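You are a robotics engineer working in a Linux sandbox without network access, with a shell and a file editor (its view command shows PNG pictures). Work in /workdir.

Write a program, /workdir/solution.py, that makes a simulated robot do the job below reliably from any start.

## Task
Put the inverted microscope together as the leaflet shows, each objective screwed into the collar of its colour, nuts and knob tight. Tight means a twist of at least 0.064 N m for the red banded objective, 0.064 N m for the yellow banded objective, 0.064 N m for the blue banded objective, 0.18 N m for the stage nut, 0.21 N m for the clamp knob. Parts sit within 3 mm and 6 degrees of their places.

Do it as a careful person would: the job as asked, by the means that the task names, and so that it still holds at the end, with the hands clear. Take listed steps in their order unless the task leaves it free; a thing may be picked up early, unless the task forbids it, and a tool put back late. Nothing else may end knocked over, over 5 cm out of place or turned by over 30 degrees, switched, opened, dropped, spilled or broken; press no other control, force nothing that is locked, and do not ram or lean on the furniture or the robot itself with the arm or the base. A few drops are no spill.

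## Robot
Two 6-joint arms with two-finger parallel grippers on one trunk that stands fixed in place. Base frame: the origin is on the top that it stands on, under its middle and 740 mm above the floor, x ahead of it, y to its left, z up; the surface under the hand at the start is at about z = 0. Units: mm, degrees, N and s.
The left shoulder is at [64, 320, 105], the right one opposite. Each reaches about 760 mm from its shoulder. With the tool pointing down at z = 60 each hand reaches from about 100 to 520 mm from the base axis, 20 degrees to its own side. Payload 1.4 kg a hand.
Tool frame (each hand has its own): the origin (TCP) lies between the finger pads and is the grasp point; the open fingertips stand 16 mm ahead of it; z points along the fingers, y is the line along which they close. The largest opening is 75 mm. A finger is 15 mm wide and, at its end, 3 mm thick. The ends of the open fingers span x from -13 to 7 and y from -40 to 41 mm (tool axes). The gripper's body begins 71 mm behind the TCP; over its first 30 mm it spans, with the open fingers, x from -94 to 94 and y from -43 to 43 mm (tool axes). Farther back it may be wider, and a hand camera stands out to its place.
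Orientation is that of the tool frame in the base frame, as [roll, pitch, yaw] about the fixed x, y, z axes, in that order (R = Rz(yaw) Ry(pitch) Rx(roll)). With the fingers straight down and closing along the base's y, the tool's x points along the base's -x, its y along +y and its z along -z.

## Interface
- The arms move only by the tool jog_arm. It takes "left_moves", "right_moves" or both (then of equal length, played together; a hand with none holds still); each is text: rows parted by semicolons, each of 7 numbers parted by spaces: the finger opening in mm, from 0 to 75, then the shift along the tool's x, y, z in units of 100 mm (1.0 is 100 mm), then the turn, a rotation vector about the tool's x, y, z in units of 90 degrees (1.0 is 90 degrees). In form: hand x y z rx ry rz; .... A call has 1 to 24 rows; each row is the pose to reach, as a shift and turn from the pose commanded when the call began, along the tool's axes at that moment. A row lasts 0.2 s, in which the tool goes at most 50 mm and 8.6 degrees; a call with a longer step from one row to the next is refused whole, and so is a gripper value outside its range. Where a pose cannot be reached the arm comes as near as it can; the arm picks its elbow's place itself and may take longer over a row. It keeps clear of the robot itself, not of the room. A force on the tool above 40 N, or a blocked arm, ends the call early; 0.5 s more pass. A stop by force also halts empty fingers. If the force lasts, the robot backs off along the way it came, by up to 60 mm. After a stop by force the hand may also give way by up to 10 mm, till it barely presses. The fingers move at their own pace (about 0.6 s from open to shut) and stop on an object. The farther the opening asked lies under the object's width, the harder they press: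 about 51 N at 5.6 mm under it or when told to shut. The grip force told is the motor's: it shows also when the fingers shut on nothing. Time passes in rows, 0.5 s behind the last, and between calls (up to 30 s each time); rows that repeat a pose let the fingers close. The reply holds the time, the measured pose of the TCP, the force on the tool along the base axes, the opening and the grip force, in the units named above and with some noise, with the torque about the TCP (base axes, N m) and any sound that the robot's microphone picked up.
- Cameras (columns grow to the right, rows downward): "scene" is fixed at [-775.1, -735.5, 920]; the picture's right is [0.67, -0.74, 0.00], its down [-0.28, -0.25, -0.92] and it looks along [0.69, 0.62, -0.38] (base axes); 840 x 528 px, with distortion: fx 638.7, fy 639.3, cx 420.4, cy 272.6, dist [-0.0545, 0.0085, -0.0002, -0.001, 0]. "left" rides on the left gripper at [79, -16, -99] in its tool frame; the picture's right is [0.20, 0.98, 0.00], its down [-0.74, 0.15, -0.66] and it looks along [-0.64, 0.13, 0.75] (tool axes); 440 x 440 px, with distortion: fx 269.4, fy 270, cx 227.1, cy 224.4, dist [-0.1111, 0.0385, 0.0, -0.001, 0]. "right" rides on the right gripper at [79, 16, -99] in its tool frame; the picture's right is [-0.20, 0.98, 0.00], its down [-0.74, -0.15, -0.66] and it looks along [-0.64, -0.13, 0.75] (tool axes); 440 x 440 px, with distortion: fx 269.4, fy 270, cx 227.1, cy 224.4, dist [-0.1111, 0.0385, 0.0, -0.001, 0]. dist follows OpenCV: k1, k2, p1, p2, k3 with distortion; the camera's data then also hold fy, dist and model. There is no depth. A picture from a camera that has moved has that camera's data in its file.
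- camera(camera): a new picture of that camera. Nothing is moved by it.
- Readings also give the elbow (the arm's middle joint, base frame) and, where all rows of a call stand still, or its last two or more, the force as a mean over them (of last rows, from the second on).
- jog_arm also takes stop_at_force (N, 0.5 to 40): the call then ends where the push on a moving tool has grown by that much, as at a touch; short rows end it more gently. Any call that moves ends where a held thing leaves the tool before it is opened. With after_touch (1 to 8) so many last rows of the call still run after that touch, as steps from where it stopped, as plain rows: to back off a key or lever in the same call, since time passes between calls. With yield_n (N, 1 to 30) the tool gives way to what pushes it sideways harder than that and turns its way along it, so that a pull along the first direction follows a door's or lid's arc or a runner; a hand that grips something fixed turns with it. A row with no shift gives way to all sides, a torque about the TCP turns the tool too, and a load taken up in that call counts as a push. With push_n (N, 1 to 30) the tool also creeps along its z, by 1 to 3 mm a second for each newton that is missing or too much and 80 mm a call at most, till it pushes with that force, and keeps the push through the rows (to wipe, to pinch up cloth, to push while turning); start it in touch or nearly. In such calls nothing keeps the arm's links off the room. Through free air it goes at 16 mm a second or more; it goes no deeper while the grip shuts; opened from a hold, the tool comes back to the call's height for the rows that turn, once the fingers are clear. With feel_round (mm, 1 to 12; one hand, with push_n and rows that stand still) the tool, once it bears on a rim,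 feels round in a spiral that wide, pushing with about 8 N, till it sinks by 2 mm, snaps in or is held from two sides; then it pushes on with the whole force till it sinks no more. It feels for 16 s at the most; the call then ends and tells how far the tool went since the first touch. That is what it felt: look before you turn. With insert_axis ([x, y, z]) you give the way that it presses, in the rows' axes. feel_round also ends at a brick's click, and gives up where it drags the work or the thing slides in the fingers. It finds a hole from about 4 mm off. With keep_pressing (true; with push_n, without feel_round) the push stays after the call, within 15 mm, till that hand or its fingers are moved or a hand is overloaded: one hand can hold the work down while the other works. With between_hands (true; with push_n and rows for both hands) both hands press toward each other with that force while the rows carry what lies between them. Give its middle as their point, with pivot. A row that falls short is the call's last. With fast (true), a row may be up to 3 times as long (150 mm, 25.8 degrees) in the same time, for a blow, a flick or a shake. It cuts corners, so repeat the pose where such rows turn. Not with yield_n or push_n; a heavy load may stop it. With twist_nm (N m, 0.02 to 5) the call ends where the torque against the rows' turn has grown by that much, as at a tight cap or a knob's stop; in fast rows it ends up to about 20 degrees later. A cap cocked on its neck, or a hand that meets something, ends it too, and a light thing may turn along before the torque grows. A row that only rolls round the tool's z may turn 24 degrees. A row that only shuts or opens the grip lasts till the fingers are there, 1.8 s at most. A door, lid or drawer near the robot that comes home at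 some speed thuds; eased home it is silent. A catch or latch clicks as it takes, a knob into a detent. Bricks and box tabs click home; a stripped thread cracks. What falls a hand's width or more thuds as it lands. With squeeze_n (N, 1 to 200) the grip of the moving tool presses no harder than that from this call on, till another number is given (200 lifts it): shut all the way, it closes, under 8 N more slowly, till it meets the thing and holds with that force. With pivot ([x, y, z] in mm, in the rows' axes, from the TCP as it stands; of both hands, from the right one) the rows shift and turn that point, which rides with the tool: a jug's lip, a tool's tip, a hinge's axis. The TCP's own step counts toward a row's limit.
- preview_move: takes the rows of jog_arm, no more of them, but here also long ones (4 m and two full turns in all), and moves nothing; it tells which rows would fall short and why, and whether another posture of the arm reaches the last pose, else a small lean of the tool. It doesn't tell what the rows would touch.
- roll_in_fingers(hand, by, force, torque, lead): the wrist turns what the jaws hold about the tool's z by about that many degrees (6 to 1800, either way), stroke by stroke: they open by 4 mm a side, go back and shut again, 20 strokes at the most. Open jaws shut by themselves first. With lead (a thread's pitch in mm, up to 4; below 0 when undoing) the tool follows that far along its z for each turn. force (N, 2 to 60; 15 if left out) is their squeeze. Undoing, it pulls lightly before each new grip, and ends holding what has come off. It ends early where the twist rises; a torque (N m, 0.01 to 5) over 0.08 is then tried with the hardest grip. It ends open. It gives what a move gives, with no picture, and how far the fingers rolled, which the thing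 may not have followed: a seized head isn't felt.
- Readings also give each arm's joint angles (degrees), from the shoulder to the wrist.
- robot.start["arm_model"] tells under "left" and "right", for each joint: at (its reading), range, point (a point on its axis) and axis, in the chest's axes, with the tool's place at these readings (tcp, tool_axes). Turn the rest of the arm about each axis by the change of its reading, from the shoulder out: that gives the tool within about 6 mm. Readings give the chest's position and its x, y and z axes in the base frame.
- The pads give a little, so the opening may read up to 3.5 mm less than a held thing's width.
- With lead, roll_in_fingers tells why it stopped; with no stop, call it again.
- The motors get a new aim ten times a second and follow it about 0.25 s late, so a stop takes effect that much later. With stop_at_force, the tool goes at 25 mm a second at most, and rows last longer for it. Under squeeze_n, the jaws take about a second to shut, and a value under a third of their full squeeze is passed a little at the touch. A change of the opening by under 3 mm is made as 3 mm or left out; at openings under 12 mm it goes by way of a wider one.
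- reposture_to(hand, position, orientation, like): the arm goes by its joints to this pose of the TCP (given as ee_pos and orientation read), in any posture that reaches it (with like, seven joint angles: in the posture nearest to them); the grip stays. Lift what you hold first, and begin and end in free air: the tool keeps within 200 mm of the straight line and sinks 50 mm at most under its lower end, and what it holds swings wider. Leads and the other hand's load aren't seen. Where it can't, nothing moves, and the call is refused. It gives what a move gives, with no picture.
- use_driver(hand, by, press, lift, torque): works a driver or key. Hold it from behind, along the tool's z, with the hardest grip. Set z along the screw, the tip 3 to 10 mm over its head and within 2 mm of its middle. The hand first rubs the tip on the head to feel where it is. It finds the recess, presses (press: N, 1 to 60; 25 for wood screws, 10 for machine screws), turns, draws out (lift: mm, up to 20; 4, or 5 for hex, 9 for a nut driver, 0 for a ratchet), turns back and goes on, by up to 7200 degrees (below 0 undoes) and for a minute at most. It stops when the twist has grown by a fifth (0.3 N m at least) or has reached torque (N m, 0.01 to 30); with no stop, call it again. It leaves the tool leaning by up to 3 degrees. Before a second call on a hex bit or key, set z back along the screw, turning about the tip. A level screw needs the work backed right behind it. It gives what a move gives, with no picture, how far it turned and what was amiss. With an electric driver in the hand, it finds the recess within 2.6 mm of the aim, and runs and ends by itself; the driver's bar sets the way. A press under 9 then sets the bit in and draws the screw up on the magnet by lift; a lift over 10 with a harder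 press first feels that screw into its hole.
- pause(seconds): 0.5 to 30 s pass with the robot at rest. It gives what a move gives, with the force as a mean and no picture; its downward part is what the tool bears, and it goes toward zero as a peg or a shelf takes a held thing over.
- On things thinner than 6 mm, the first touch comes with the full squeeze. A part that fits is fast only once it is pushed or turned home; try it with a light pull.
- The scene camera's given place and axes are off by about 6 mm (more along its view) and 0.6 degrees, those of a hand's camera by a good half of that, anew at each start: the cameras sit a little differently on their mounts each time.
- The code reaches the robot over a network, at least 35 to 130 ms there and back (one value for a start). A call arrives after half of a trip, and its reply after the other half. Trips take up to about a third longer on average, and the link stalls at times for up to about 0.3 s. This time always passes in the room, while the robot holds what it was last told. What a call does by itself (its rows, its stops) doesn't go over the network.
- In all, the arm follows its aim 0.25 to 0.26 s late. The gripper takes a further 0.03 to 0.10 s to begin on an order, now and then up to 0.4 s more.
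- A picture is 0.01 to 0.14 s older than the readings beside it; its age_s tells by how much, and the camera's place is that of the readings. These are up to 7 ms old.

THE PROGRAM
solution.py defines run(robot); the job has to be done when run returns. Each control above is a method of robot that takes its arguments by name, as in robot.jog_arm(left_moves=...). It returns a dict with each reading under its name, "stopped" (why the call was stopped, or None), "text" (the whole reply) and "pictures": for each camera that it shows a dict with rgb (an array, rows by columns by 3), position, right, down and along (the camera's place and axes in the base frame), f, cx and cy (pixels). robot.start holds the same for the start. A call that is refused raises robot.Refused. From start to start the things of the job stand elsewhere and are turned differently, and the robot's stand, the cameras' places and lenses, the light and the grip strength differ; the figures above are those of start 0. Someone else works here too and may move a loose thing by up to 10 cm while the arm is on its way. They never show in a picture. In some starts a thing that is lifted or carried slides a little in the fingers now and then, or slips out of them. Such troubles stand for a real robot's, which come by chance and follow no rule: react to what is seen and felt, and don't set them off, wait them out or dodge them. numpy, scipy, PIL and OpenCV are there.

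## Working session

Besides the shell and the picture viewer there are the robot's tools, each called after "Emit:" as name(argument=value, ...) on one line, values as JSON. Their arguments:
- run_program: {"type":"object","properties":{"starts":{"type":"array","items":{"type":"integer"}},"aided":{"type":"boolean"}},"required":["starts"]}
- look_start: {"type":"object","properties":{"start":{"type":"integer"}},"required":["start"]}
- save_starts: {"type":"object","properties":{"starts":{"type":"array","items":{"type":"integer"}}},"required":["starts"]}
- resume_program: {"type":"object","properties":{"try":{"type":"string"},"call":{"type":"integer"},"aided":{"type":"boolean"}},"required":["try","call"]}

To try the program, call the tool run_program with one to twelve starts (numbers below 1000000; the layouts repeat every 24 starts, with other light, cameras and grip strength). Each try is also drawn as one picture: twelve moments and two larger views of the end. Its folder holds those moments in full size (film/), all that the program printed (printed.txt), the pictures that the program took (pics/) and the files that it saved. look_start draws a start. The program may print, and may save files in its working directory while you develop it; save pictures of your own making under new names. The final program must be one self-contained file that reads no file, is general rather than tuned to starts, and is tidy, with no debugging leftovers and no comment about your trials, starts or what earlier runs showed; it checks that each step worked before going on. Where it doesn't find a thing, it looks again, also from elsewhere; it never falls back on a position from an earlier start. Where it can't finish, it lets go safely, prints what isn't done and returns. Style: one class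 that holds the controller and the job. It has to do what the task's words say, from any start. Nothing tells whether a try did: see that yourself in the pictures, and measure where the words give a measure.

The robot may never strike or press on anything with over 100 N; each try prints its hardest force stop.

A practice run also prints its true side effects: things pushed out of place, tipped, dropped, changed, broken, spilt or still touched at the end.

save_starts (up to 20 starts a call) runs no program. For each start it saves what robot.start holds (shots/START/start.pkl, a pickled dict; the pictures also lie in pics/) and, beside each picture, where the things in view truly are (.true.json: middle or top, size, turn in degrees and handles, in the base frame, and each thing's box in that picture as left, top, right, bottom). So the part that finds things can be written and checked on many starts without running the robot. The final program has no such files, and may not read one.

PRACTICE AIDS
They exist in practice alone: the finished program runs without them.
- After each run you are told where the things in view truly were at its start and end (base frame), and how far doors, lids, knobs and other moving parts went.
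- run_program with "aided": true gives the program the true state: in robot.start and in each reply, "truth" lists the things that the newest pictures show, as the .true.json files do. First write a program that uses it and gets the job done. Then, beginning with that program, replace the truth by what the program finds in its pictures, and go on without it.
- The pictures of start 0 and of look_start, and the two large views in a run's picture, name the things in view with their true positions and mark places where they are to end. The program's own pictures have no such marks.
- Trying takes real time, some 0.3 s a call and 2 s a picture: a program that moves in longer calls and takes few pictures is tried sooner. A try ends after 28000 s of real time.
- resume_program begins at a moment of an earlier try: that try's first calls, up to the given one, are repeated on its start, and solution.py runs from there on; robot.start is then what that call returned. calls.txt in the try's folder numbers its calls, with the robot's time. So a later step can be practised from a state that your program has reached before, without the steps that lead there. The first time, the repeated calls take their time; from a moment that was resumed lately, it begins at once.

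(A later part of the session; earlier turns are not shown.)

Emit:
run_program(starts=[67,68,69,71,83,85,86,87,88,89,97,105])

```text
start 67: the program ran to its end; ended at 1726 s after 830 calls; force stops 0; side effects: none; picture: runs/056_start67/film.png
truly, at the start (base frame, mm): microscope stand middle [314.0, 278.0, 66.0], turned -85.0 degrees; nosepiece middle [192.0, 523.0, 13.0], turned -57.0 degrees; stage plate middle [276.0, -15.0, 5.0], turned -89.0 degrees; culture dish middle [229.0, -145.0, 7.0], turned -88.0 degrees; lamp pillar middle [371.0, -168.0, 91.0], turned -79.0 degrees; lamp arm middle [551.0, -49.0, 11.0], turned -67.0 degrees; condenser middle [423.0, 526.0, 24.0], turned -82.0 degrees; light filter middle [162.0, -6.0, 7.0], turned -59.0 degrees; lamp housing middle [478.0, 615.0, 25.0], turned -86.0 degrees; eyepiece middle [309.0, 586.0, 27.0], turned -104.0 degrees; eyecup middle [351.0, 639.0, 10.0], turned -91.0 degrees; eyepiece middle [460.0, 692.0, 27.0], turned -121.0 degrees; eyecup middle [397.0, 709.0, 10.0], turned -101.0 degrees; red banded objective middle [165.0, 649.0, 17.0], turned -112.0 degrees; yellow banded objective middle [271.0, 637.0, 20.0], turned -80.0 degrees; blue banded objective middle [179.0, 709.0, 23.0], turned -65.0 degrees
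truly, at the end (base frame, mm): microscope stand middle [314.0, 278.0, 66.0], turned -85.0 degrees; stage plate middle [315.0, 269.0, 115.0], turned -85.0 degrees; dish ring middle [315.0, 269.0, 122.0], turned -92.0 degrees; culture dish middle [315.0, 269.0, 132.0], turned -32.0 degrees; lamp arm middle [320.0, 218.0, 206.0], turned -86.0 degrees; condenser middle [316.0, 270.0, 198.0], turned -110.0 degrees; lamp housing middle [317.0, 271.0, 235.0], turned -140.0 degrees; eyepiece middle [271.0, 408.0, 126.0], turned -98.0 degrees; eyecup middle [334.0, 425.0, 150.0], turned -82.0 degrees; eyepiece middle [335.0, 413.0, 126.0], turned -115.0 degrees; eyecup middle [270.0, 420.0, 150.0], turned -98.0 degrees; stage nut middle [371.0, 342.0, 127.0], turned -136.0 degrees; clamp knob middle [324.0, 158.0, 225.0], turned 165.0 degrees; tube cap middle [272.0, -679.0, 227.0], turned -22.0 degrees; tube cap middle [311.0, -675.0, 227.0], turned 25.0 degrees; tube cap middle [232.0, -684.0, 227.0], turned -6.0 degrees
Trouble: the red objective is not where it was.
The red objective is tight: the wrist reads 0.24 N m.
The yellow objective is tight: the wrist reads 0.27 N m.
The blue objective is tight: the wrist reads 0.24 N m.
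The stage nut 1 is tight: the wrist reads 0.37 N m.
The stage nut 2 is tight: the wrist reads 0.38 N m.
The clamp knob is tight: the wrist reads 0.41 N m.
The microscope is put together.

start 68: the program ran to its end; ended at 1803 s after 854 calls; force stops 0; side effects: none; picture: runs/056_start68/film.png
truly, at the start (base frame, mm): microscope stand middle [252.0, 300.0, 66.0], turned -85.0 degrees; nosepiece middle [126.0, 527.0, 13.0], turned -69.0 degrees; stage plate middle [261.0, 10.0, 5.0], turned -72.0 degrees; dish ring middle [357.0, 508.0, 9.0], turned -98.0 degrees; culture dish middle [308.0, -142.0, 7.0], turned -73.0 degrees; lamp pillar middle [370.0, -148.0, 91.0], turned -78.0 degrees; lamp arm middle [457.0, -75.0, 11.0], turned -80.0 degrees; condenser middle [433.0, 513.0, 24.0], turned -72.0 degrees; light filter middle [199.0, -130.0, 7.0], turned -120.0 degrees; lamp housing middle [518.0, 572.0, 25.0], turned -92.0 degrees; eyepiece middle [439.0, 577.0, 27.0], turned -105.0 degrees; eyecup middle [335.0, 620.0, 10.0], turned -53.0 degrees; eyepiece middle [546.0, 654.0, 27.0], turned -75.0 degrees; eyecup middle [479.0, 672.0, 10.0], turned -75.0 degrees; red banded objective middle [229.0, 629.0, 17.0], turned -103.0 degrees; yellow banded objective middle [280.0, 536.0, 20.0], turned -69.0 degrees
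truly, at the end (base frame, mm): microscope stand middle [252.0, 300.0, 66.0], turned -85.0 degrees; nosepiece middle [255.0, 264.0, 65.0], turned -87.0 degrees; stage plate middle [253.0, 291.0, 115.0], turned -85.0 degrees; dish ring middle [253.0, 292.0, 122.0], turned -116.0 degrees; culture dish middle [254.0, 292.0, 132.0], turned -53.0 degrees; lamp pillar middle [262.0, 180.0, 141.0], turned -85.0 degrees; lamp arm middle [258.0, 240.0, 206.0], turned -86.0 degrees; condenser middle [254.0, 292.0, 198.0], turned -138.0 degrees; lamp housing middle [254.0, 293.0, 235.0], turned -127.0 degrees; eyepiece middle [210.0, 430.0, 126.0], turned -69.0 degrees; eyecup middle [273.0, 447.0, 150.0], turned -39.0 degrees; eyepiece middle [273.0, 436.0, 126.0], turned -83.0 degrees; eyecup middle [209.0, 442.0, 150.0], turned -53.0 degrees; blue banded objective middle [232.0, 249.0, 83.0], turned -161.0 degrees; stage nut middle [197.0, 220.0, 127.0], turned -103.0 degrees; stage nut middle [309.0, 364.0, 127.0], turned -91.0 degrees
The red objective is tight: the wrist reads 0.27 N m.
The yellow objective is tight: the wrist reads 0.27 N m.
The blue objective is tight: the wrist reads 0.38 N m.
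The stage nut 1 is tight: the wrist reads 0.33 N m.
Trouble: the stage nut is not where it was.
The stage nut 2 is tight: the wrist reads 0.38 N m.
The clamp knob is tight: the wrist reads 0.37 N m.
The microscope is put together.

start 69: the program ran to its end; ended at 3551 s after 1596 calls; force stops 0; side effects: none; picture: runs/056_start69/film.png
truly, at the start (base frame, mm): microscope stand middle [310.0, 307.0, 66.0], turned -77.0 degrees; nosepiece middle [204.0, 544.0, 13.0], turned -89.0 degrees; stage plate middle [243.0, 15.0, 5.0], turned -113.0 degrees; dish ring middle [325.0, 558.0, 9.0], turned -96.0 degrees; culture dish middle [197.0, -124.0, 7.0], turned -87.0 degrees; lamp pillar middle [335.0, -134.0, 91.0], turned -93.0 degrees; lamp arm middle [467.0, -92.0, 11.0], turned -109.0 degrees; condenser middle [440.0, 521.0, 24.0], turned -94.0 degrees; light filter middle [110.0, -130.0, 7.0], turned -109.0 degrees; lamp housing middle [564.0, 557.0, 25.0], turned -87.0 degrees; eyepiece middle [256.0, 654.0, 27.0], turned -77.0 degrees; eyecup middle [420.0, 589.0, 10.0], turned -103.0 degrees; eyepiece middle [480.0, 655.0, 27.0], turned -73.0 degrees; eyecup middle [350.0, 626.0, 10.0], turned -85.0 degrees; red banded objective middle [116.0, 627.0, 17.0], turned -61.0 degrees; yellow banded objective middle [206.0, 672.0, 20.0], turned -106.0 degrees
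truly, at the end (base frame, mm): microscope stand middle [310.0, 307.0, 66.0], turned -77.0 degrees; nosepiece middle [318.0, 271.0, 65.0], turned -79.0 degrees; stage plate middle [312.0, 297.0, 115.0], turned -77.0 degrees; dish ring middle [313.0, 297.0, 122.0], turned -128.0 degrees; culture dish middle [313.0, 297.0, 132.0], turned -15.0 degrees; lamp pillar middle [196.0, 39.0, 91.0], turned -56.0 degrees; lamp arm middle [467.0, -92.0, 11.0], turned -109.0 degrees; light filter middle [110.0, -130.0, 7.0], turned -109.0 degrees; lamp housing middle [564.0, 557.0, 25.0], turned -87.0 degrees; eyepiece middle [256.0, 654.0, 27.0], turned -77.0 degrees; eyecup middle [420.0, 589.0, 10.0], turned -103.0 degrees; eyepiece middle [480.0, 655.0, 27.0], turned -73.0 degrees; eyecup middle [350.0, 626.0, 10.0], turned -85.0 degrees; yellow banded objective middle [344.0, 262.0, 80.0], turned -176.0 degrees; blue banded objective middle [297.0, 253.0, 83.0], turned -164.0 degrees; stage nut middle [357.0, 378.0, 127.0], turned -95.0 degrees
The red objective is tight: the wrist reads 0.34 N m.
The yellow objective is tight: the wrist reads 0.29 N m.
The blue objective is tight: the wrist reads 0.24 N m.
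Trouble: the stage plate is not where it was.
The stage nut 1 is tight: the wrist reads 0.34 N m.
The stage nut 2 is tight: the wrist reads 0.41 N m.
Trouble: the culture dish is not where it was.
Trouble: the lamp pillar is not where it was.
Trouble: the lamp pillar is not where it was.
Trouble: the lamp pillar is not where it was.
Trouble: the lamp pillar does not find its seat.
Trouble: the lamp pillar does not find its seat.
Trouble: the lamp pillar does not find its seat.
Trouble: the lamp pillar does not find its seat.
Trouble: the lamp pillar does not find its seat.
Trouble: the lamp pillar does not find its seat.
Trouble: the lamp pillar does not find its seat.
Trouble: the lamp pillar does not find its seat.
Trouble: the lamp pillar does not find its seat.
Trouble: the lamp pillar does not find its seat.
Trouble: the lamp pillar does not find its seat.
Not done: lamp pillar, lamp arm, clamp knob, condenser, light filter, lamp housing, eyepiece 1, eyepiece 2, eyecup 1, eyecup 2.

start 71: the program ran to its end; ended at 1835 s after 907 calls; force stops 0; side effects: none; picture: runs/056_start71/film.png
truly, at the start (base frame, mm): microscope stand middle [279.0, 291.0, 66.0], turned -109.0 degrees; nosepiece middle [124.0, 521.0, 13.0], turned -94.0 degrees; stage plate middle [257.0, 12.0, 5.0], turned -96.0 degrees; culture dish middle [249.0, -131.0, 7.0], turned -87.0 degrees; lamp pillar middle [269.0, -182.0, 91.0], turned -86.0 degrees; lamp arm middle [408.0, -65.0, 11.0], turned -110.0 degrees; condenser middle [424.0, 521.0, 24.0], turned -98.0 degrees; light filter middle [124.0, -137.0, 7.0], turned -116.0 degrees; lamp housing middle [496.0, 579.0, 25.0], turned -105.0 degrees; eyepiece middle [295.0, 617.0, 27.0], turned -125.0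 degrees; eyepiece middle [447.0, 716.0, 27.0], turned -103.0 degrees; eyecup middle [354.0, 640.0, 10.0], turned -92.0 degrees; red banded objective middle [209.0, 496.0, 17.0], turned -107.0 degrees; yellow banded objective middle [240.0, 684.0, 20.0], turned -116.0 degrees; blue banded objective middle [95.0, 664.0, 23.0], turned -115.0 degrees; stage nut middle [447.0, 149.0, 7.0], turned -111.0 degrees
truly, at the end (base frame, mm): microscope stand middle [279.0, 291.0, 66.0], turned -109.0 degrees; nosepiece middle [267.0, 256.0, 65.0], turned -111.0 degrees; stage plate middle [277.0, 283.0, 115.0], turned -109.0 degrees; dish ring middle [277.0, 283.0, 122.0], turned -126.0 degrees; culture dish middle [278.0, 284.0, 132.0], turned -21.0 degrees; lamp pillar middle [240.0, 177.0, 141.0], turned -109.0 degrees; lamp arm middle [260.0, 234.0, 206.0], turned -109.0 degrees; lamp housing middle [278.0, 283.0, 235.0], turned -142.0 degrees; eyepiece middle [292.0, 427.0, 126.0], turned -141.0 degrees; eyecup middle [296.0, 438.0, 150.0], turned -78.0 degrees; eyepiece middle [353.0, 406.0, 126.0], turned -131.0 degrees; eyecup middle [357.0, 417.0, 150.0], turned -111.0 degrees; stage nut middle [196.0, 239.0, 127.0], turned -151.0 degrees; clamp knob middle [240.0, 177.0, 225.0], turned 179.0 degrees; tube cap middle [272.0, -679.0, 227.0], turned -22.0 degrees; tube cap middle [232.0, -684.0, 227.0], turned -6.0 degrees
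The red objective is tight: the wrist reads 0.29 N m.
The yellow objective is tight: the wrist reads 0.26 N m.
The blue objective is tight: the wrist reads 0.34 N m.
The stage nut 1 is tight: the wrist reads 0.39 N m.
The stage nut 2 is tight: the wrist reads 0.34 N m.
The clamp knob is tight: the wrist reads 0.38 N m.
The microscope is put together.

start 83: the program ran to its end; ended at 1894 s after 878 calls; force stops 0; side effects: none; picture: runs/056_start83/film.png
truly, at the start (base frame, mm): microscope stand middle [245.0, 291.0, 66.0], turned -88.0 degrees; nosepiece middle [258.0, 519.0, 13.0], turned -94.0 degrees; stage plate middle [236.0, 10.0, 5.0], turned -73.0 degrees; dish ring middle [352.0, 549.0, 9.0], turned -84.0 degrees; culture dish middle [304.0, -129.0, 7.0], turned -111.0 degrees; lamp pillar middle [374.0, -154.0, 91.0], turned -103.0 degrees; lamp arm middle [477.0, -77.0, 11.0], turned -84.0 degrees; condenser middle [486.0, 529.0, 24.0], turned -93.0 degrees; light filter middle [180.0, -131.0, 7.0], turned -69.0 degrees; lamp housing middle [466.0, 603.0, 25.0], turned -63.0 degrees; eyepiece middle [264.0, 610.0, 27.0], turned -94.0 degrees; eyecup middle [372.0, 639.0, 10.0], turned -79.0 degrees; eyepiece middle [439.0, 679.0, 27.0], turned -80.0 degrees; eyecup middle [349.0, 714.0, 10.0], turned -95.0 degrees; red banded objective middle [211.0, 621.0, 17.0], turned -112.0 degrees; yellow banded objective middle [151.0, 541.0, 20.0], turned -128.0 degrees
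truly, at the end (base frame, mm): microscope stand middle [244.0, 291.0, 66.0], turned -88.0 degrees; nosepiece middle [245.0, 255.0, 65.0], turned -91.0 degrees; stage plate middle [244.0, 282.0, 115.0], turned -88.0 degrees; dish ring middle [245.0, 282.0, 122.0], turned -122.0 degrees; culture dish middle [246.0, 282.0, 132.0], turned -52.0 degrees; lamp pillar middle [248.0, 171.0, 141.0], turned -88.0 degrees; lamp arm middle [246.0, 231.0, 206.0], turned -89.0 degrees; condenser middle [245.0, 283.0, 198.0], turned -115.0 degrees; lamp housing middle [246.0, 284.0, 235.0], turned -101.0 degrees; eyepiece middle [209.0, 423.0, 126.0], turned -86.0 degrees; eyecup middle [208.0, 435.0, 150.0], turned -54.0 degrees; eyepiece middle [273.0, 425.0, 126.0], turned -81.0 degrees; eyecup middle [272.0, 438.0, 152.0], turned -99.0 degrees; red banded objective middle [246.0, 283.0, 77.0], turned 114.0 degrees; yellow banded objective middle [270.0, 240.0, 80.0], turned 150.0 degrees; blue banded objective middle [221.0, 241.0, 83.0], turned -143.0 degrees
Trouble: a part slipped out of the fingers.
The red objective is tight: the wrist reads 0.27 N m.
The yellow objective is tight: the wrist reads 0.34 N m.
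The blue objective is tight: the wrist reads 0.28 N m.
The stage nut 1 is tight: the wrist reads 0.36 N m.
The stage nut 2 is tight: the wrist reads 0.39 N m.
The clamp knob is tight: the wrist reads 0.37 N m.
The microscope is put together.

start 85: the program ran to its end; ended at 1828 s after 835 calls; force stops 0; side effects: none; picture: runs/056_start85/film.png
truly, at the start (base frame, mm): microscope stand middle [327.0, 278.0, 66.0], turned -89.0 degrees; nosepiece middle [217.0, 551.0, 13.0], turned -94.0 degrees; stage plate middle [281.0, 27.0, 5.0], turned -92.0 degrees; culture dish middle [419.0, -133.0, 7.0], turned -102.0 degrees; lamp pillar middle [350.0, -112.0, 91.0], turned -91.0 degrees; lamp arm middle [531.0, -50.0, 11.0], turned -61.0 degrees; condenser middle [459.0, 437.0, 24.0], turned -97.0 degrees; light filter middle [144.0, -10.0, 7.0], turned -115.0 degrees; lamp housing middle [506.0, 594.0, 25.0], turned -62.0 degrees; eyepiece middle [242.0, 631.0, 27.0], turned -82.0 degrees; eyecup middle [482.0, 519.0, 10.0], turned -91.0 degrees; eyepiece middle [456.0, 680.0, 27.0], turned -121.0 degrees; eyecup middle [311.0, 580.0, 10.0], turned -119.0 degrees; red banded objective middle [188.0, 654.0, 17.0], turned -88.0 degrees; yellow banded objective middle [249.0, 680.0, 20.0], turned -58.0 degrees; blue banded objective middle [115.0, 578.0, 23.0], turned -126.0 degrees
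truly, at the end (base frame, mm): microscope stand middle [327.0, 278.0, 66.0], turned -89.0 degrees; nosepiece middle [328.0, 242.0, 65.0], turned -91.0 degrees; stage plate middle [327.0, 270.0, 115.0], turned -89.0 degrees; dish ring middle [327.0, 271.0, 122.0], turned -105.0 degrees; culture dish middle [328.0, 271.0, 132.0], turned -11.0 degrees; lamp pillar middle [330.0, 158.0, 141.0], turned -89.0 degrees; lamp arm middle [329.0, 218.0, 206.0], turned -89.0 degrees; condenser middle [328.0, 270.0, 198.0], turned -81.0 degrees; lamp housing middle [328.0, 270.0, 235.0], turned -97.0 degrees; eyepiece middle [293.0, 410.0, 126.0], turned -98.0 degrees; eyecup middle [293.0, 422.0, 150.0], turned -44.0 degrees; eyepiece middle [357.0, 412.0, 126.0], turned -121.0 degrees; eyecup middle [356.0, 423.0, 150.0], turned -121.0 degrees; yellow banded objective middle [352.0, 227.0, 80.0], turned -137.0 degrees; blue banded objective middle [304.0, 228.0, 83.0], turned 140.0 degrees; stage nut middle [267.0, 201.0, 127.0], turned -45.0 degrees
The red objective is tight: the wrist reads 0.29 N m.
The yellow objective is tight: the wrist reads 0.30 N m.
The blue objective is tight: the wrist reads 0.22 N m.
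Trouble: the stage plate is not where it was.
The stage nut 1 is tight: the wrist reads 0.34 N m.
The stage nut 2 is tight: the wrist reads 0.36 N m.
The clamp knob is tight: the wrist reads 0.36 N m.
The microscope is put together.

start 86: the program ran to its end; ended at 1969 s after 896 calls; force stops 0; side effects: none; picture: runs/056_start86/film.png
truly, at the start (base frame, mm): microscope stand middle [307.0, 280.0, 66.0], turned -88.0 degrees; nosepiece middle [139.0, 410.0, 13.0], turned -76.0 degrees; stage plate middle [289.0, 24.0, 5.0], turned -93.0 degrees; dish ring middle [333.0, 530.0, 9.0], turned -117.0 degrees; culture dish middle [271.0, -177.0, 7.0], turned -108.0 degrees; lamp pillar middle [342.0, -154.0, 91.0], turned -69.0 degrees; lamp arm middle [460.0, -93.0, 11.0], turned -105.0 degrees; condenser middle [445.0, 460.0, 24.0], turned -85.0 degrees; light filter middle [178.0, -119.0, 7.0], turned -95.0 degrees; lamp housing middle [541.0, 598.0, 25.0], turned -113.0 degrees; eyepiece middle [434.0, 608.0, 27.0], turned -78.0 degrees; eyecup middle [342.0, 631.0, 10.0], turned -76.0 degrees; eyepiece middle [483.0, 702.0, 27.0], turned -95.0 degrees; eyecup middle [377.0, 724.0, 10.0], turned -95.0 degrees; red banded objective middle [168.0, 593.0, 17.0], turned -52.0 degrees; yellow banded objective middle [199.0, 532.0, 20.0], turned -102.0 degrees
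truly, at the end (base frame, mm): microscope stand middle [307.0, 280.0, 66.0], turned -88.0 degrees; nosepiece middle [308.0, 244.0, 65.0], turned -91.0 degrees; stage plate middle [307.0, 272.0, 115.0], turned -88.0 degrees; dish ring middle [307.0, 271.0, 122.0], turned -152.0 degrees; culture dish middle [308.0, 271.0, 132.0], turned -63.0 degrees; lamp pillar middle [310.0, 160.0, 141.0], turned -88.0 degrees; lamp arm middle [308.0, 220.0, 206.0], turned -89.0 degrees; lamp housing middle [308.0, 273.0, 235.0], turned -142.0 degrees; eyepiece middle [335.0, 414.0, 126.0], turned -72.0 degrees; eyecup middle [335.0, 426.0, 150.0], turned -64.0 degrees; eyepiece middle [271.0, 412.0, 126.0], turned -78.0 degrees; eyecup middle [270.0, 424.0, 150.0], turned -83.0 degrees; stage nut middle [367.0, 341.0, 127.0], turned -153.0 degrees; stage nut middle [247.0, 203.0, 127.0], turned -131.0 degrees; clamp knob middle [310.0, 160.0, 225.0], turned 151.0 degrees; tube cap middle [272.0, -679.0, 227.0], turned -22.0 degrees
The red objective is tight: the wrist reads 0.26 N m.
The yellow objective is tight: the wrist reads 0.29 N m.
Trouble: a part slipped out of the fingers.
The blue objective is tight: the wrist reads 0.26 N m.
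Trouble: the fingers met something beside the stage plate.
Trouble: the stage plate is not where it was.
The stage nut 1 is tight: the wrist reads 0.34 N m.
Trouble: a part slipped out of the fingers.
The stage nut 2 is tight: the wrist reads 0.34 N m.
The clamp knob is tight: the wrist reads 0.35 N m.
The microscope is put together.

start 87: the program ran to its end; ended at 2019 s after 961 calls; force stops 0; side effects: none; picture: runs/056_start87/film.png
truly, at the start (base frame, mm): microscope stand middle [341.0, 306.0, 66.0], turned -86.0 degrees; nosepiece middle [150.0, 446.0, 13.0], turned -58.0 degrees; stage plate middle [197.0, 48.0, 5.0], turned -90.0 degrees; culture dish middle [227.0, -137.0, 7.0], turned -89.0 degrees; lamp pillar middle [309.0, -79.0, 91.0], turned -86.0 degrees; lamp arm middle [495.0, -61.0, 11.0], turned -108.0 degrees; light filter middle [162.0, -168.0, 7.0], turned -87.0 degrees; lamp housing middle [516.0, 582.0, 25.0], turned -122.0 degrees; eyepiece middle [449.0, 637.0, 27.0], turned -94.0 degrees; eyecup middle [283.0, 515.0, 10.0], turned -71.0 degrees; eyepiece middle [544.0, 681.0, 27.0], turned -124.0 degrees; eyecup middle [276.0, 746.0, 10.0], turned -69.0 degrees; red banded objective middle [174.0, 617.0, 17.0], turned -118.0 degrees; yellow banded objective middle [261.0, 624.0, 20.0], turned -52.0 degrees; blue banded objective middle [130.0, 563.0, 23.0], turned -92.0 degrees; stage nut middle [338.0, 114.0, 7.0], turned -71.0 degrees
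truly, at the end (base frame, mm): microscope stand middle [342.0, 306.0, 66.0], turned -86.0 degrees; nosepiece middle [344.0, 269.0, 65.0], turned -88.0 degrees; stage plate middle [342.0, 297.0, 115.0], turned -86.0 degrees; dish ring middle [343.0, 297.0, 122.0], turned -51.0 degrees; culture dish middle [344.0, 298.0, 132.0], turned -13.0 degrees; lamp pillar middle [351.0, 185.0, 141.0], turned -86.0 degrees; lamp arm middle [346.0, 246.0, 206.0], turned -86.0 degrees; condenser middle [343.0, 298.0, 198.0], turned -66.0 degrees; lamp housing middle [343.0, 298.0, 235.0], turned -141.0 degrees; eyepiece middle [364.0, 441.0, 126.0], turned -78.0 degrees; eyecup middle [363.0, 452.0, 150.0], turned -56.0 degrees; eyepiece middle [300.0, 436.0, 126.0], turned -111.0 degrees; eyecup middle [299.0, 448.0, 150.0], turned -89.0 degrees; yellow banded objective middle [369.0, 256.0, 80.0], turned -125.0 degrees; blue banded objective middle [320.0, 254.0, 83.0], turned -166.0 degrees; stage nut middle [285.0, 225.0, 127.0], turned -155.0 degrees
Trouble: the red objective is not where it was.
The red objective is tight: the wrist reads 0.23 N m.
The yellow objective is tight: the wrist reads 0.31 N m.
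Trouble: a part slipped out of the fingers.
The blue objective is tight: the wrist reads 0.28 N m.
Trouble: a part slipped out of the fingers.
Trouble: the stage nut 1 does not find its seat.
The stage nut 1 is tight: the wrist reads 0.34 N m.
The stage nut 2 is tight: the wrist reads 0.34 N m.
The clamp knob is tight: the wrist reads 0.43 N m.
The microscope is put together.

start 88: the program ran to its end; ended at 1907 s after 918 calls; force stops 0; side effects: none; picture: runs/056_start88/film.png
truly, at the start (base frame, mm): microscope stand middle [302.0, 311.0, 66.0], turned -90.0 degrees; nosepiece middle [137.0, 475.0, 13.0], turned -89.0 degrees; stage plate middle [175.0, 61.0, 5.0], turned -94.0 degrees; dish ring middle [369.0, 530.0, 9.0], turned -81.0 degrees; culture dish middle [289.0, -86.0, 7.0], turned -118.0 degrees; lamp pillar middle [352.0, -116.0, 91.0], turned -60.0 degrees; lamp arm middle [424.0, -101.0, 11.0], turned -96.0 degrees; condenser middle [440.0, 470.0, 24.0], turned -94.0 degrees; light filter middle [205.0, -146.0, 7.0], turned -77.0 degrees; lamp housing middle [446.0, 599.0, 25.0], turned -78.0 degrees; eyepiece middle [234.0, 583.0, 27.0], turned -100.0 degrees; eyecup middle [351.0, 623.0, 10.0], turned -108.0 degrees; eyepiece middle [523.0, 597.0, 27.0], turned -120.0 degrees; eyecup middle [507.0, 666.0, 10.0], turned -88.0 degrees; red banded objective middle [186.0, 592.0, 17.0], turned -75.0 degrees; yellow banded objective middle [290.0, 545.0, 20.0], turned -54.0 degrees
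truly, at the end (base frame, mm): microscope stand middle [302.0, 311.0, 66.0], turned -90.0 degrees; nosepiece middle [302.0, 275.0, 65.0], turned -92.0 degrees; stage plate middle [303.0, 302.0, 115.0], turned -90.0 degrees; dish ring middle [303.0, 301.0, 122.0], turned -85.0 degrees; culture dish middle [303.0, 302.0, 132.0], turned -55.0 degrees; lamp pillar middle [302.0, 190.0, 141.0], turned -90.0 degrees; lamp arm middle [302.0, 251.0, 206.0], turned -90.0 degrees; condenser middle [303.0, 303.0, 198.0], turned -74.0 degrees; lamp housing middle [303.0, 303.0, 235.0], turned -111.0 degrees; eyepiece middle [269.0, 444.0, 126.0], turned -99.0 degrees; eyecup middle [332.0, 456.0, 150.0], turned -93.0 degrees; eyepiece middle [333.0, 444.0, 126.0], turned -102.0 degrees; eyecup middle [269.0, 455.0, 150.0], turned -63.0 degrees; yellow banded objective middle [326.0, 260.0, 80.0], turned -112.0 degrees; stage nut middle [240.0, 235.0, 127.0], turned -93.0 degrees; clamp knob middle [302.0, 191.0, 225.0], turned 169.0 degrees
The red objective is tight: the wrist reads 0.22 N m.
The yellow objective is tight: the wrist reads 0.23 N m.
The blue objective is tight: the wrist reads 0.27 N m.
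The stage nut 1 is tight: the wrist reads 0.34 N m.
The stage nut 2 is tight: the wrist reads 0.33 N m.
The clamp knob is tight: the wrist reads 0.40 N m.
Trouble: the light filter does not sit well.
The microscope is put together.

start 89: the program ran to its end; ended at 2068 s after 911 calls; force stops 0; side effects: none; picture: runs/056_start89/film.png
truly, at the start (base frame, mm): microscope stand middle [249.0, 286.0, 66.0], turned -85.0 degrees; nosepiece middle [221.0, 546.0, 13.0], turned -75.0 degrees; stage plate middle [159.0, -11.0, 5.0], turned -92.0 degrees; dish ring middle [332.0, 516.0, 9.0], turned -102.0 degrees; culture dish middle [242.0, -173.0, 7.0], turned -127.0 degrees; lamp pillar middle [369.0, -135.0, 91.0], turned -64.0 degrees; lamp arm middle [502.0, -58.0, 11.0], turned -72.0 degrees; condenser middle [450.0, 462.0, 24.0], turned -89.0 degrees; light filter middle [294.0, -71.0, 7.0], turned -118.0 degrees; lamp housing middle [496.0, 547.0, 25.0], turned -84.0 degrees; eyepiece middle [427.0, 535.0, 27.0], turned -91.0 degrees; eyecup middle [419.0, 599.0, 10.0], turned -73.0 degrees; eyepiece middle [514.0, 611.0, 27.0], turned -113.0 degrees; eyecup middle [355.0, 710.0, 10.0], turned -111.0 degrees; red banded objective middle [103.0, 595.0, 17.0], turned -76.0 degrees; yellow banded objective middle [273.0, 684.0, 20.0], turned -79.0 degrees
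truly, at the end (base frame, mm): microscope stand middle [249.0, 286.0, 66.0], turned -85.0 degrees; nosepiece middle [253.0, 249.0, 65.0], turned -87.0 degrees; stage plate middle [249.0, 277.0, 115.0], turned -85.0 degrees; dish ring middle [249.0, 277.0, 122.0], turned -16.0 degrees; culture dish middle [249.0, 277.0, 132.0], turned -70.0 degrees; lamp pillar middle [260.0, 166.0, 141.0], turned -85.0 degrees; lamp arm middle [255.0, 226.0, 206.0], turned -85.0 degrees; condenser middle [251.0, 278.0, 198.0], turned -143.0 degrees; lamp housing middle [251.0, 278.0, 235.0], turned -124.0 degrees; eyepiece middle [206.0, 415.0, 126.0], turned -58.0 degrees; eyecup middle [205.0, 427.0, 150.0], turned -38.0 degrees; eyepiece middle [269.0, 421.0, 126.0], turned -73.0 degrees; eyecup middle [269.0, 433.0, 150.0], turned -116.0 degrees; yellow banded objective middle [277.0, 237.0, 80.0], turned -149.0 degrees; blue banded objective middle [229.0, 234.0, 83.0], turned 170.0 degrees; stage nut middle [194.0, 205.0, 127.0], turned -81.0 degrees
The red objective is tight: the wrist reads 0.30 N m.
The yellow objective is tight: the wrist reads 0.31 N m.
The blue objective is tight: the wrist reads 0.23 N m.
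The stage nut 1 is tight: the wrist reads 0.37 N m.
The stage nut 2 is tight: the wrist reads 0.33 N m.
Trouble: a part slipped out of the fingers.
The clamp knob is tight: the wrist reads 0.36 N m.
Trouble: a part slipped out of the fingers.
The microscope is put together.

start 97: the program ran to its end; ended at 1955 s after 904 calls; force stops 0; side effects: none; picture: runs/056_start97/film.png
truly, at the start (base frame, mm): microscope stand middle [336.0, 305.0, 66.0], turned -79.0 degrees; nosepiece middle [139.0, 532.0, 13.0], turned -116.0 degrees; stage plate middle [223.0, 2.0, 5.0], turned -76.0 degrees; dish ring middle [330.0, 556.0, 9.0], turned -88.0 degrees; culture dish middle [313.0, -176.0, 7.0], turned -77.0 degrees; lamp pillar middle [368.0, -62.0, 91.0], turned -91.0 degrees; lamp arm middle [450.0, -73.0, 11.0], turned -84.0 degrees; condenser middle [445.0, 525.0, 24.0], turned -90.0 degrees; light filter middle [93.0, -78.0, 7.0], turned -92.0 degrees; lamp housing middle [447.0, 596.0, 25.0], turned -104.0 degrees; eyepiece middle [234.0, 592.0, 27.0], turned -98.0 degrees; eyecup middle [303.0, 633.0, 10.0], turned -117.0 degrees; eyepiece middle [535.0, 581.0, 27.0], turned -86.0 degrees; eyecup middle [386.0, 727.0, 10.0], turned -119.0 degrees; red banded objective middle [250.0, 499.0, 17.0], turned -114.0 degrees; yellow banded objective middle [150.0, 633.0, 20.0], turned -118.0 degrees
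truly, at the end (base frame, mm): microscope stand middle [336.0, 305.0, 66.0], turned -79.0 degrees; nosepiece middle [343.0, 269.0, 65.0], turned -81.0 degrees; stage plate middle [337.0, 296.0, 115.0], turned -79.0 degrees; dish ring middle [337.0, 295.0, 122.0], turned -123.0 degrees; culture dish middle [336.0, 295.0, 132.0], turned -14.0 degrees; lamp pillar middle [359.0, 186.0, 141.0], turned -79.0 degrees; lamp arm middle [348.0, 246.0, 206.0], turned -79.0 degrees; lamp housing middle [338.0, 297.0, 235.0], turned -139.0 degrees; eyepiece middle [279.0, 429.0, 126.0], turned -106.0 degrees; eyecup middle [340.0, 453.0, 150.0], turned -114.0 degrees; eyepiece middle [342.0, 442.0, 126.0], turned -63.0 degrees; eyecup middle [277.0, 440.0, 150.0], turned -120.0 degrees; stage nut middle [385.0, 375.0, 127.0], turned -58.0 degrees; stage nut middle [289.0, 218.0, 127.0], turned -105.0 degrees; clamp knob middle [359.0, 187.0, 225.0], turned 177.0 degrees; tube cap middle [311.0, -675.0, 227.0], turned 25.0 degrees
The red objective is tight: the wrist reads 0.36 N m.
The yellow objective is tight: the wrist reads 0.31 N m.
The blue objective is tight: the wrist reads 0.32 N m.
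The stage nut 1 is tight: the wrist reads 0.33 N m.
Trouble: the stage nut is not where it was.
Trouble: the stage nut has been moved.
The stage nut 2 is tight: the wrist reads 0.35 N m.
The clamp knob is tight: the wrist reads 0.36 N m.
The microscope is put together.

start 105: the program ran to its end; ended at 2313 s after 1095 calls; force stops 0; side effects: none; picture: runs/056_start105/film.png
truly, at the start (base frame, mm): microscope stand middle [265.0, 272.0, 66.0], turned -95.0 degrees; nosepiece middle [212.0, 536.0, 13.0], turned -74.0 degrees; stage plate middle [287.0, -4.0, 5.0], turned -95.0 degrees; dish ring middle [369.0, 525.0, 9.0], turned -78.0 degrees; culture dish middle [332.0, -128.0, 7.0], turned -69.0 degrees; lamp pillar middle [340.0, -182.0, 91.0], turned -84.0 degrees; lamp arm middle [467.0, -80.0, 11.0], turned -73.0 degrees; condenser middle [449.0, 513.0, 24.0], turned -92.0 degrees; light filter middle [172.0, -84.0, 7.0], turned -91.0 degrees; lamp housing middle [456.0, 584.0, 25.0], turned -109.0 degrees; eyepiece middle [296.0, 640.0, 27.0], turned -101.0 degrees; eyecup middle [384.0, 627.0, 10.0], turned -101.0 degrees; eyepiece middle [547.0, 612.0, 27.0], turned -92.0 degrees; eyecup middle [411.0, 698.0, 10.0], turned -99.0 degrees; red banded objective middle [111.0, 593.0, 17.0], turned -58.0 degrees; yellow banded objective middle [246.0, 686.0, 20.0], turned -127.0 degrees
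truly, at the end (base frame, mm): microscope stand middle [265.0, 272.0, 66.0], turned -95.0 degrees; nosepiece middle [262.0, 236.0, 65.0], turned -98.0 degrees; stage plate middle [265.0, 263.0, 115.0], turned -95.0 degrees; dish ring middle [265.0, 263.0, 122.0], turned -116.0 degrees; culture dish middle [265.0, 262.0, 132.0], turned -3.0 degrees; lamp pillar middle [254.0, 152.0, 141.0], turned 85.0 degrees; lamp arm middle [260.0, 212.0, 206.0], turned -95.0 degrees; lamp housing middle [265.0, 264.0, 235.0], turned -144.0 degrees; eyepiece middle [309.0, 402.0, 126.0], turned -111.0 degrees; eyecup middle [246.0, 419.0, 150.0], turned 37.0 degrees; eyepiece middle [245.0, 407.0, 126.0], turned -15.0 degrees; eyecup middle [310.0, 413.0, 150.0], turned -92.0 degrees; stage nut middle [332.0, 325.0, 127.0], turned -143.0 degrees; stage nut middle [196.0, 202.0, 127.0], turned -119.0 degrees; clamp knob middle [254.0, 153.0, 225.0], turned 141.0 degrees; tube cap middle [272.0, -679.0, 227.0], turned -22.0 degrees
The red objective is tight: the wrist reads 0.31 N m.
The yellow objective is tight: the wrist reads 0.23 N m.
The blue objective is tight: the wrist reads 0.25 N m.
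The stage nut 1 is tight: the wrist reads 0.36 N m.
Trouble: the arm could not follow its path.
The stage nut 2 is tight: the wrist reads 0.35 N m.
Trouble: a part slipped out of the fingers.
The clamp knob is tight: the wrist reads 0.49 N m.
Trouble: a part slipped out of the fingers.
Trouble: the eyepiece on its side is not where it was.
Trouble: a part slipped out of the fingers.
Trouble: the eyecup 1 does not sit well.
Trouble: the eyecup is not where it was.
The microscope is put together.
```

```bash
cd /workdir; cp solution.py dev/solution_056.py; ls runs/056_start69; ls runs/056_start69/pics | wc -l; ls runs/056_start69/pics | sed -n '300,330p'; grep -c camera runs/056_start69/calls.txt; cat src/c_move.py
```

```text
calls.txt
film
film.png
pics
printed.txt
solution.py
766
1482_left.png
1485_left.json
1485_left.png
1487_left.json
1487_left.png
1492_left.json
1492_left.png
1497_left.json
1497_left.png
1502_left.json
1502_left.png
1507_left.json
1507_left.png
150_left.json
150_left.png
1512_left.json
1512_left.png
1517_left.json
1517_left.png
1522_left.json
1522_left.png
1527_left.json
1527_left.png
152_left.json
152_left.png
1532_left.json
1532_left.png
1537_left.json
1537_left.png
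1542_left.json
1542_left.png
380

    # ------------------------------------------------------------ moving

    def joints_for(self, arm, tools):
        """Joint readings that truly put a hand at some poses, and the degrees they have to spare."""
        read = tools
        for _ in range(3):
            read = read @ inverse(chain(arm.base, solve(arm.base, read)[0], self.state[arm.slots])[-1]) @ tools
        return solve(arm.base, read)

    def reading_for(self, arm, tools):
        return chain(arm.base, self.joints_for(arm, tools)[0])[-1]

    def jog(self, arm, reads, hold=0, **options):
        """Send a hand through poses as its motors read them. Returns why it was stopped, if it was."""
        reads = np.array([arm.aim] * int(arm.opening != arm.opened) + [*reads] + [reads[-1]] * hold)
        arm.opened = arm.opening
        for first in range(0, len(reads), 24):
            rows = untwist(inverse(arm.aim) @ reads[first:first + 24]) / np.repeat([100, 90], 3)
            text = ';'.join(' '.join(f'{value:.5f}' for value in (arm.opening, *row)) for row in rows)
            reply = self.robot.jog_arm(**{arm.name + '_moves': text}, **options)
            self.note(reply)
            arm.aim, arm.parked = reads[first + len(rows) - 1], False
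            short = any(words in reply['text'] for words in ('out of reach', 'short by'))
            if reply['stopped'] or short:
                arm.aim = arm.read
            if self.check_load(arm):
                raise RuntimeError('a part slipped out of the fingers')
            if short:
                self.shun(arm, 'the arm could not follow its path')
            if reply['stopped']:
                return reply['stopped']
        return None

    @staticmethod
    def shun(arm, trouble):
        """Give up a move, and keep away from the arm's present posture from now on."""
        arm.blocked = np.vstack([arm.blocked, solve(arm.base, arm.read)[0]])
        raise RuntimeError(trouble)

    def check_load(self, arm):
        """Tell whether a hand has lost its load; that then has to be found again."""
        lost = arm.held and arm.gap < arm.least_gap
        if lost:
            self.forget(arm.held)
            arm.held.fell, arm.held = True, None
        return lost

    def follow(self, arm, tools, pace=1., hold=2, **options):
        """Take a hand smoothly along closely spaced poses as read."""
        steps = untwist(inverse(tools[:-1]) @ tools[1:])
        length = np.r_[0, np.cumsum(np.maximum(norm(steps[:, :3]) / 36, norm(steps[:, 3:]) / 7) / pace + 1e-9)]
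        rows = int(length[-1] + min(2, 1.5 * np.sqrt(length[-1]))) + 1
        speed = np.minimum(np.minimum(np.arange(rows) + 1, rows - np.arange(rows)), 3)
        place = np.interp(np.cumsum(speed) / speed.sum() * length[-1], length, np.arange(len(tools)))
        index = np.minimum(place.astype(int), len(steps) - 1)
        return self.jog(arm, tools[index] @ twist(steps[index] * (place - index)[:, None]), hold, **options)

    def slide(self, arm, goal, pace=.5, **options):
        """Move a hand along a straight line to a true pose."""
        start = self.tool(arm)
        way = start @ twist(np.linspace(0, 1, 6)[:, None] * untwist(inverse(start) @ goal))
        reads = self.reading_for(arm, way)
        return self.follow(arm, np.array([arm.aim, *reads[1:]]), pace, **options)

    def creep(self, arm, goal):
        """Move a hand slowly by what it lacks to a true pose, adding to whatever push it has."""
        lacking = inverse(arm.read) @ self.reading_for(arm, goal)
        self.follow(arm, np.array([arm.aim, arm.aim @ lacking]), .06, hold=1)

    def back_off(self, arm, length):
        """Leave a part or a seat the way the hand came, as far as the arm reaches."""
        goals = shift(arm.way_out, np.linspace(0, length, 12)) @ self.tool(arm)
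        reached = np.cumprod(self.joints_for(arm, goals)[1] > -1).sum()
        self.slide(arm, goals[max(reached - 1, 0)], hold=1)

    def set_fingers(self, arm, opening, squeeze=200):
        arm.opening = float(np.clip(opening, 0, 75))
        self.jog(arm, [arm.aim], 0 if opening else 2, squeeze_n=squeeze)

    def room(self, arm, joints, gap, things, floor, held=None):
        """Least free room round an arm at stacks of joint readings, for each kind of obstacle.

        `held` is a ball cover of its load.
        """
        frames = chain(arm.base, joints, self.state[arm.slots])
        balls = np.vstack([hand_balls(gap, arm.mount)] + [held] * (held is not None))
        hand, links = carry(frames[-1], balls[:, :3]), link_balls(frames)
        points, radii = np.concatenate([hand, links[..., 9:, :]], -2), np.r_[balls[:, 3], LINK_BALLS[9:, 4]]
        own = np.concatenate([links[..., :9, :], np.broadcast_to(LINK_BALLS[:9, 4:], links[..., :9, :1].shape)], -1)
        fixed = np.vstack([TRUNK] + [FOOT_PLATE + [*other.base[:3, 3], 0] for other in self.arms])
        over_floor = points[..., 2] - floor - 8 * np.r_[(balls[:, 2] < -60) & (balls[:, 3] > 1), LINK_BALLS[9:, 4] > 0]
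        return np.stack([(self.distance_to(things, points) - 8 * (radii > 15) - radii).min(-1), (over_floor - radii).min(-1),
                         (self.distance_to(things, links[..., 4:9, :]) - LINK_BALLS[4:9, 4] - 8).min(-1),
                         3 * (between(hand, balls[:, 3], own) - 18), 3 * (between(points, radii, fixed) - 22),
                         10 * (norm(joints[..., None, :] - arm.blocked).min(-1, initial=99) - 5)], -1)

    def free_room(self, arm, joints):
        """Room for a journey: high over things not yet found, wide of the free pillar, and with the dish level."""
        things = [thing for thing in self.known() if not self.is_arm(thing.carrier)]
        in_hand = arm.held and inverse(self.tool(arm)) @ self.place_of(arm.held)
        held = arm.held and cover(MODELS[arm.held.kind], in_hand)
        pillar = self.known('lamp pillar')
        floor = LOW if self.known('stand') and (arm.held or pillar and pillar[0].trust > 0) else HIGH
        room = self.room(arm, joints, arm.gap, things, floor - 22, held)
        free = [thing for thing in pillar or self.ghosts if thing.carrier is None]
        if free:
            beside = self.room(arm, joints, arm.gap, free, -99, held)
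            room = np.c_[room, np.maximum(.4 * beside, beside - 35)]
        if arm.held and arm.held.kind == 'culture dish':
            lean = norm((chain(arm.base, joints, self.state[arm.slots])[-1] @ in_hand)[..., :2, 2])
            room = np.c_[room, 4 * (13 - np.degrees(lean))]
        return room

    def route(self, arm, ends, margin):
        """The shortest way between two postures through random raised ones that keeps some margin, as straight legs.

        Near a cramped end less will do, but hardly any only toward the obstacle that cramps it.
        """
        upright = arm.held is not None and arm.held.kind == 'culture dish'
        share = self.random.choice([0, 0, .15, .3, .5, .7, .85, 1, 1], (400, 1))
        tools = chain(arm.base, ends[0] + share * (ends[1] - ends[0]))[-1]
        outward = unit((tools[:, :3, 3] - arm.base[:3, 3]) * [1, 1, 0])
        offsets = self.random.uniform((-170, -60, 0, 0, -50), (50, 60, 190, 35 * (not upright), 50), (400, 5))
        out, side, up, lean, turn = (offsets * self.random.uniform(.2, 1.2, (400, 1))).T[..., None]
        tools[:, :3, :3] = (pose(turn=-lean * np.cross(Z, outward)) @ pose(turn=turn * Z) @ tools)[:, :3, :3]
        tools[:, :3, 3] += out * outward + side * np.cross(Z, outward) + up * Z
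        vias, spare = solve(arm.base, tools)
        vias = vias[spare > 2]
        nodes = np.r_[ends, vias[self.free_room(arm, vias).min(-1) > margin + 2][:70]]
        tips, rooms = chain(arm.base, ends)[-1][:, :3, 3], self.free_room(arm, ends)
        rooms = np.minimum(rooms, np.maximum(rooms.min(-1, keepdims=True), 8))
        lengths = norm((nodes[:, None] - nodes) * [7, 6, 6, 4, 3, 1.5]) + 30
        legs = {}
        while len(legs) < 250:
            before = shortest_path(lengths, directed=False, indices=0, return_predecessors=True)[1]
            if before[1] < 0:
                break
            way = [1]
            while way[0]:
                way.insert(0, before[way[0]])
            unchecked = [leg for leg in zip(way, way[1:]) if leg not in legs]
            if not unchecked:
                self.log('travel', arm.name, nodes[way].round(), len(legs), rooms.min(-1), margin)
                return [legs[leg] for leg in zip(way, way[1:])]
            a, b = unchecked[0]
            joints = legs[a, b] = np.linspace(nodes[a], nodes[b], 3 + int(lengths[a, b] / 14))
            gone = norm(chain(arm.base, joints)[-1][:, None, :3, 3] - tips)[..., None]
            if (self.free_room(arm, joints) < np.minimum((rooms - 2 + margin * gone / 100).min(1), margin)).any():
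                lengths[a, b] = lengths[b, a] = 0
        return None

    def travel(self, arm, goal):
        """Take a hand round all things to a true pose."""
        end, spare = self.joints_for(arm, goal)
        if spare < 0:
            raise RuntimeError('a pose is out of reach')
        ends = np.array([solve(arm.base, arm.read)[0], end])
        legs = next(filter(None, (self.route(arm, ends, margin) for margin in (20, 16, 12, 9, 7, 5))), None)
        if not legs:
            raise RuntimeError('there is no free way for the arm')
        arm.aim, arm.way_out = arm.read, None
        for leg in legs:
            if self.follow(arm, chain(arm.base, leg)[-1], .6 if arm.held else 1, 2 * (leg is legs[-1])):
                self.shun(arm, 'the arm met something on its way')

    @staticmethod
    def lookout(arm, heading, reach, height, pitch, turn=0):
        """A pose of the hand in the axes of its arm; all numbers may be stacks."""
        place = np.multiply.outer(reach, X) + np.multiply.outer(height, Z)
        return arm.base @ spin(Z, heading) @ pose(place) @ spin(Z, turn) @ spin(Y, 180 - np.asarray(pitch))

    def park(self, arm):
        if not arm.parked:
            self.travel(arm, self.lookout(arm, 95 if arm.name == 'left' else -30, 240, 225, 22))
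            arm.parked = True

    def give_way_to(self, arm):
        self.park(self.arms[arm is self.arms[0]])

    # ------------------------------------------------------------ searching

    def sight(self, arm, cameras, points, hidden=False):
        """How well a hand's camera shows some points from each of many poses, from 0 to 1."""
        local = carry(inverse(cameras), points)
        pixel = project(arm.view, local)
        u, v = np.moveaxis(np.clip(pixel, 0, np.array(arm.view.open.shape[::-1]) - 1).astype(int), -1, 0)
        steep = (cameras[..., None, 2, 3] - points[:, 2]) / norm(local)
        value = arm.inner[v, u] * (local[..., 2] > 60) * np.clip(1.7 - norm(local) / 300, 0, 1) * np.clip(3 * steep - .6, 0, 1)
        if hidden:
            scene = [(MODELS[thing.kind], inverse(cameras) @ self.place_of(thing)) for thing in self.known()]
            shown = np.flatnonzero(value)
            value[shown] *= cast(scene, unit(local[shown]))[0] > norm(local[shown]) - 45
        return value

    def vantage(self, arm, points, weights):
        """Go to where a hand's camera best shows some points, and look."""
        here = solve(arm.base, arm.read)[0]
        first = -90 if arm.name == 'left' else -15
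        near = 480 if self.known('leaflet') else 260
        tools = self.lookout(arm, *self.random.uniform((first, 130, 90, 0, -75), (100, near, 250, 40, 75), (900, 5)).T)
        joints, spare = self.joints_for(arm, tools)
        keep = spare > 3
        keep[keep] = self.free_room(arm, joints[keep]).min(-1) > 22 + min(self.doubt(arm, arm.read), 20)
        if not keep.any():
            raise RuntimeError('there is no free place to look from')
        tools, cameras = tools[keep], tools[keep] @ arm.mount
        ease = self.random.uniform(.85, 1, len(tools)) / (1 + abs(joints[keep] - here)[:, 0] / 200)
        best = np.argsort(-self.sight(arm, cameras, points) @ weights * ease)[:10]
        gains = [self.sight(arm, cameras[i], points, True) @ weights * ease[i] for i in best]
        self.travel(arm, tools[best[np.argmax(gains)]])
        return self.look(arm)

    def doubt(self, arm, tool, thing=None):
        """Spread of a hand's true place at a pose, as seen from a thing if one is given."""
        errors = self.state[arm.slots] + .01 * np.eye(len(arm.slots) + 1, len(arm.slots), -1)
        tips = chain(arm.base, solve(arm.base, tool)[0], errors)[-1][:, :3, 3]
        slope = np.zeros((3, len(self.state)))
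        slope[:, arm.slots] = (tips[1:] - tips[0]).T / .01
        if thing:
            motion = self.motions(self.state)[id(thing)]
            slope -= motion[:3] + np.cross(motion[3:].T, tips[0]).T
        return np.sqrt(np.trace(slope @ self.cov @ slope.T))

    def explore(self):
        """Look at what is left unsearched of the table, and again at things that were seen only once."""
        arm, lost = self.arms[0], any(thing.frame is None for thing in self.things)
        unsure = [self.centre_of(thing) for thing in self.known()
                  if thing.trust < 1 and thing.carrier is None and thing.kind != 'leaflet']
        stand = self.known('stand')
        centre = self.place_of(stand[0])[:3, 3] if stand else arm.base[:3, 3] + 250 * X
        weights = self.unseen * np.exp(-(norm(self.cells - centre) / 480) ** 4) * (self.distance_to(self.known(), self.cells) > 0)
        self.searching = True
        self.give_way_to(arm)
        self.vantage(arm, np.vstack([self.cells, *unsure]), np.r_[weights * lost, [8] * len(unsure)])

    def survey(self):
        """Calibrate both cameras and find everything."""
        for arm in self.arms:
            arm.view = self.picture(arm)
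            self.calibrate_mount(arm.view)
            border = np.pad(self.picture(arm).open[1:-1, 1:-1], 1).astype(np.uint8)
            arm.inner = np.clip(cv2.distanceTransform(border, cv2.DIST_L2, 3) / 25 - .3, 0, 1)
            here = self.tool(arm)
            heading = solve(arm.base, arm.read)[0][0]
            self.slide(arm, shift(Z, 225 - here[2, 3]) @ here @ pose(turn=-24 * spin(Z, heading)[:3, 1] @ here[:3, :3]), 1)
        left, right = self.arms
        self.park(right)
        for heading, reach in ((0, 140), (20, 140), (-15, 200), (10, 180), (-30, 140), (40, 140), (-8, 130)):
            if not (self.known('stand') and self.known('leaflet')):
                self.travel(left, self.lookout(left, heading, reach, 215, 26))
                self.look(left)
        for count in range(30):
            if all(thing.frame is not None and (thing.trust > 0 or thing.kind == 'leaflet' or count > 12)
                   for thing in self.things):
                break
            self.explore()
        if not self.known('stand'):
            raise RuntimeError('the stand cannot be found')
        self.fitted['stand'] = self.known('stand')[0]
        self.log('CK', 'survey')
```

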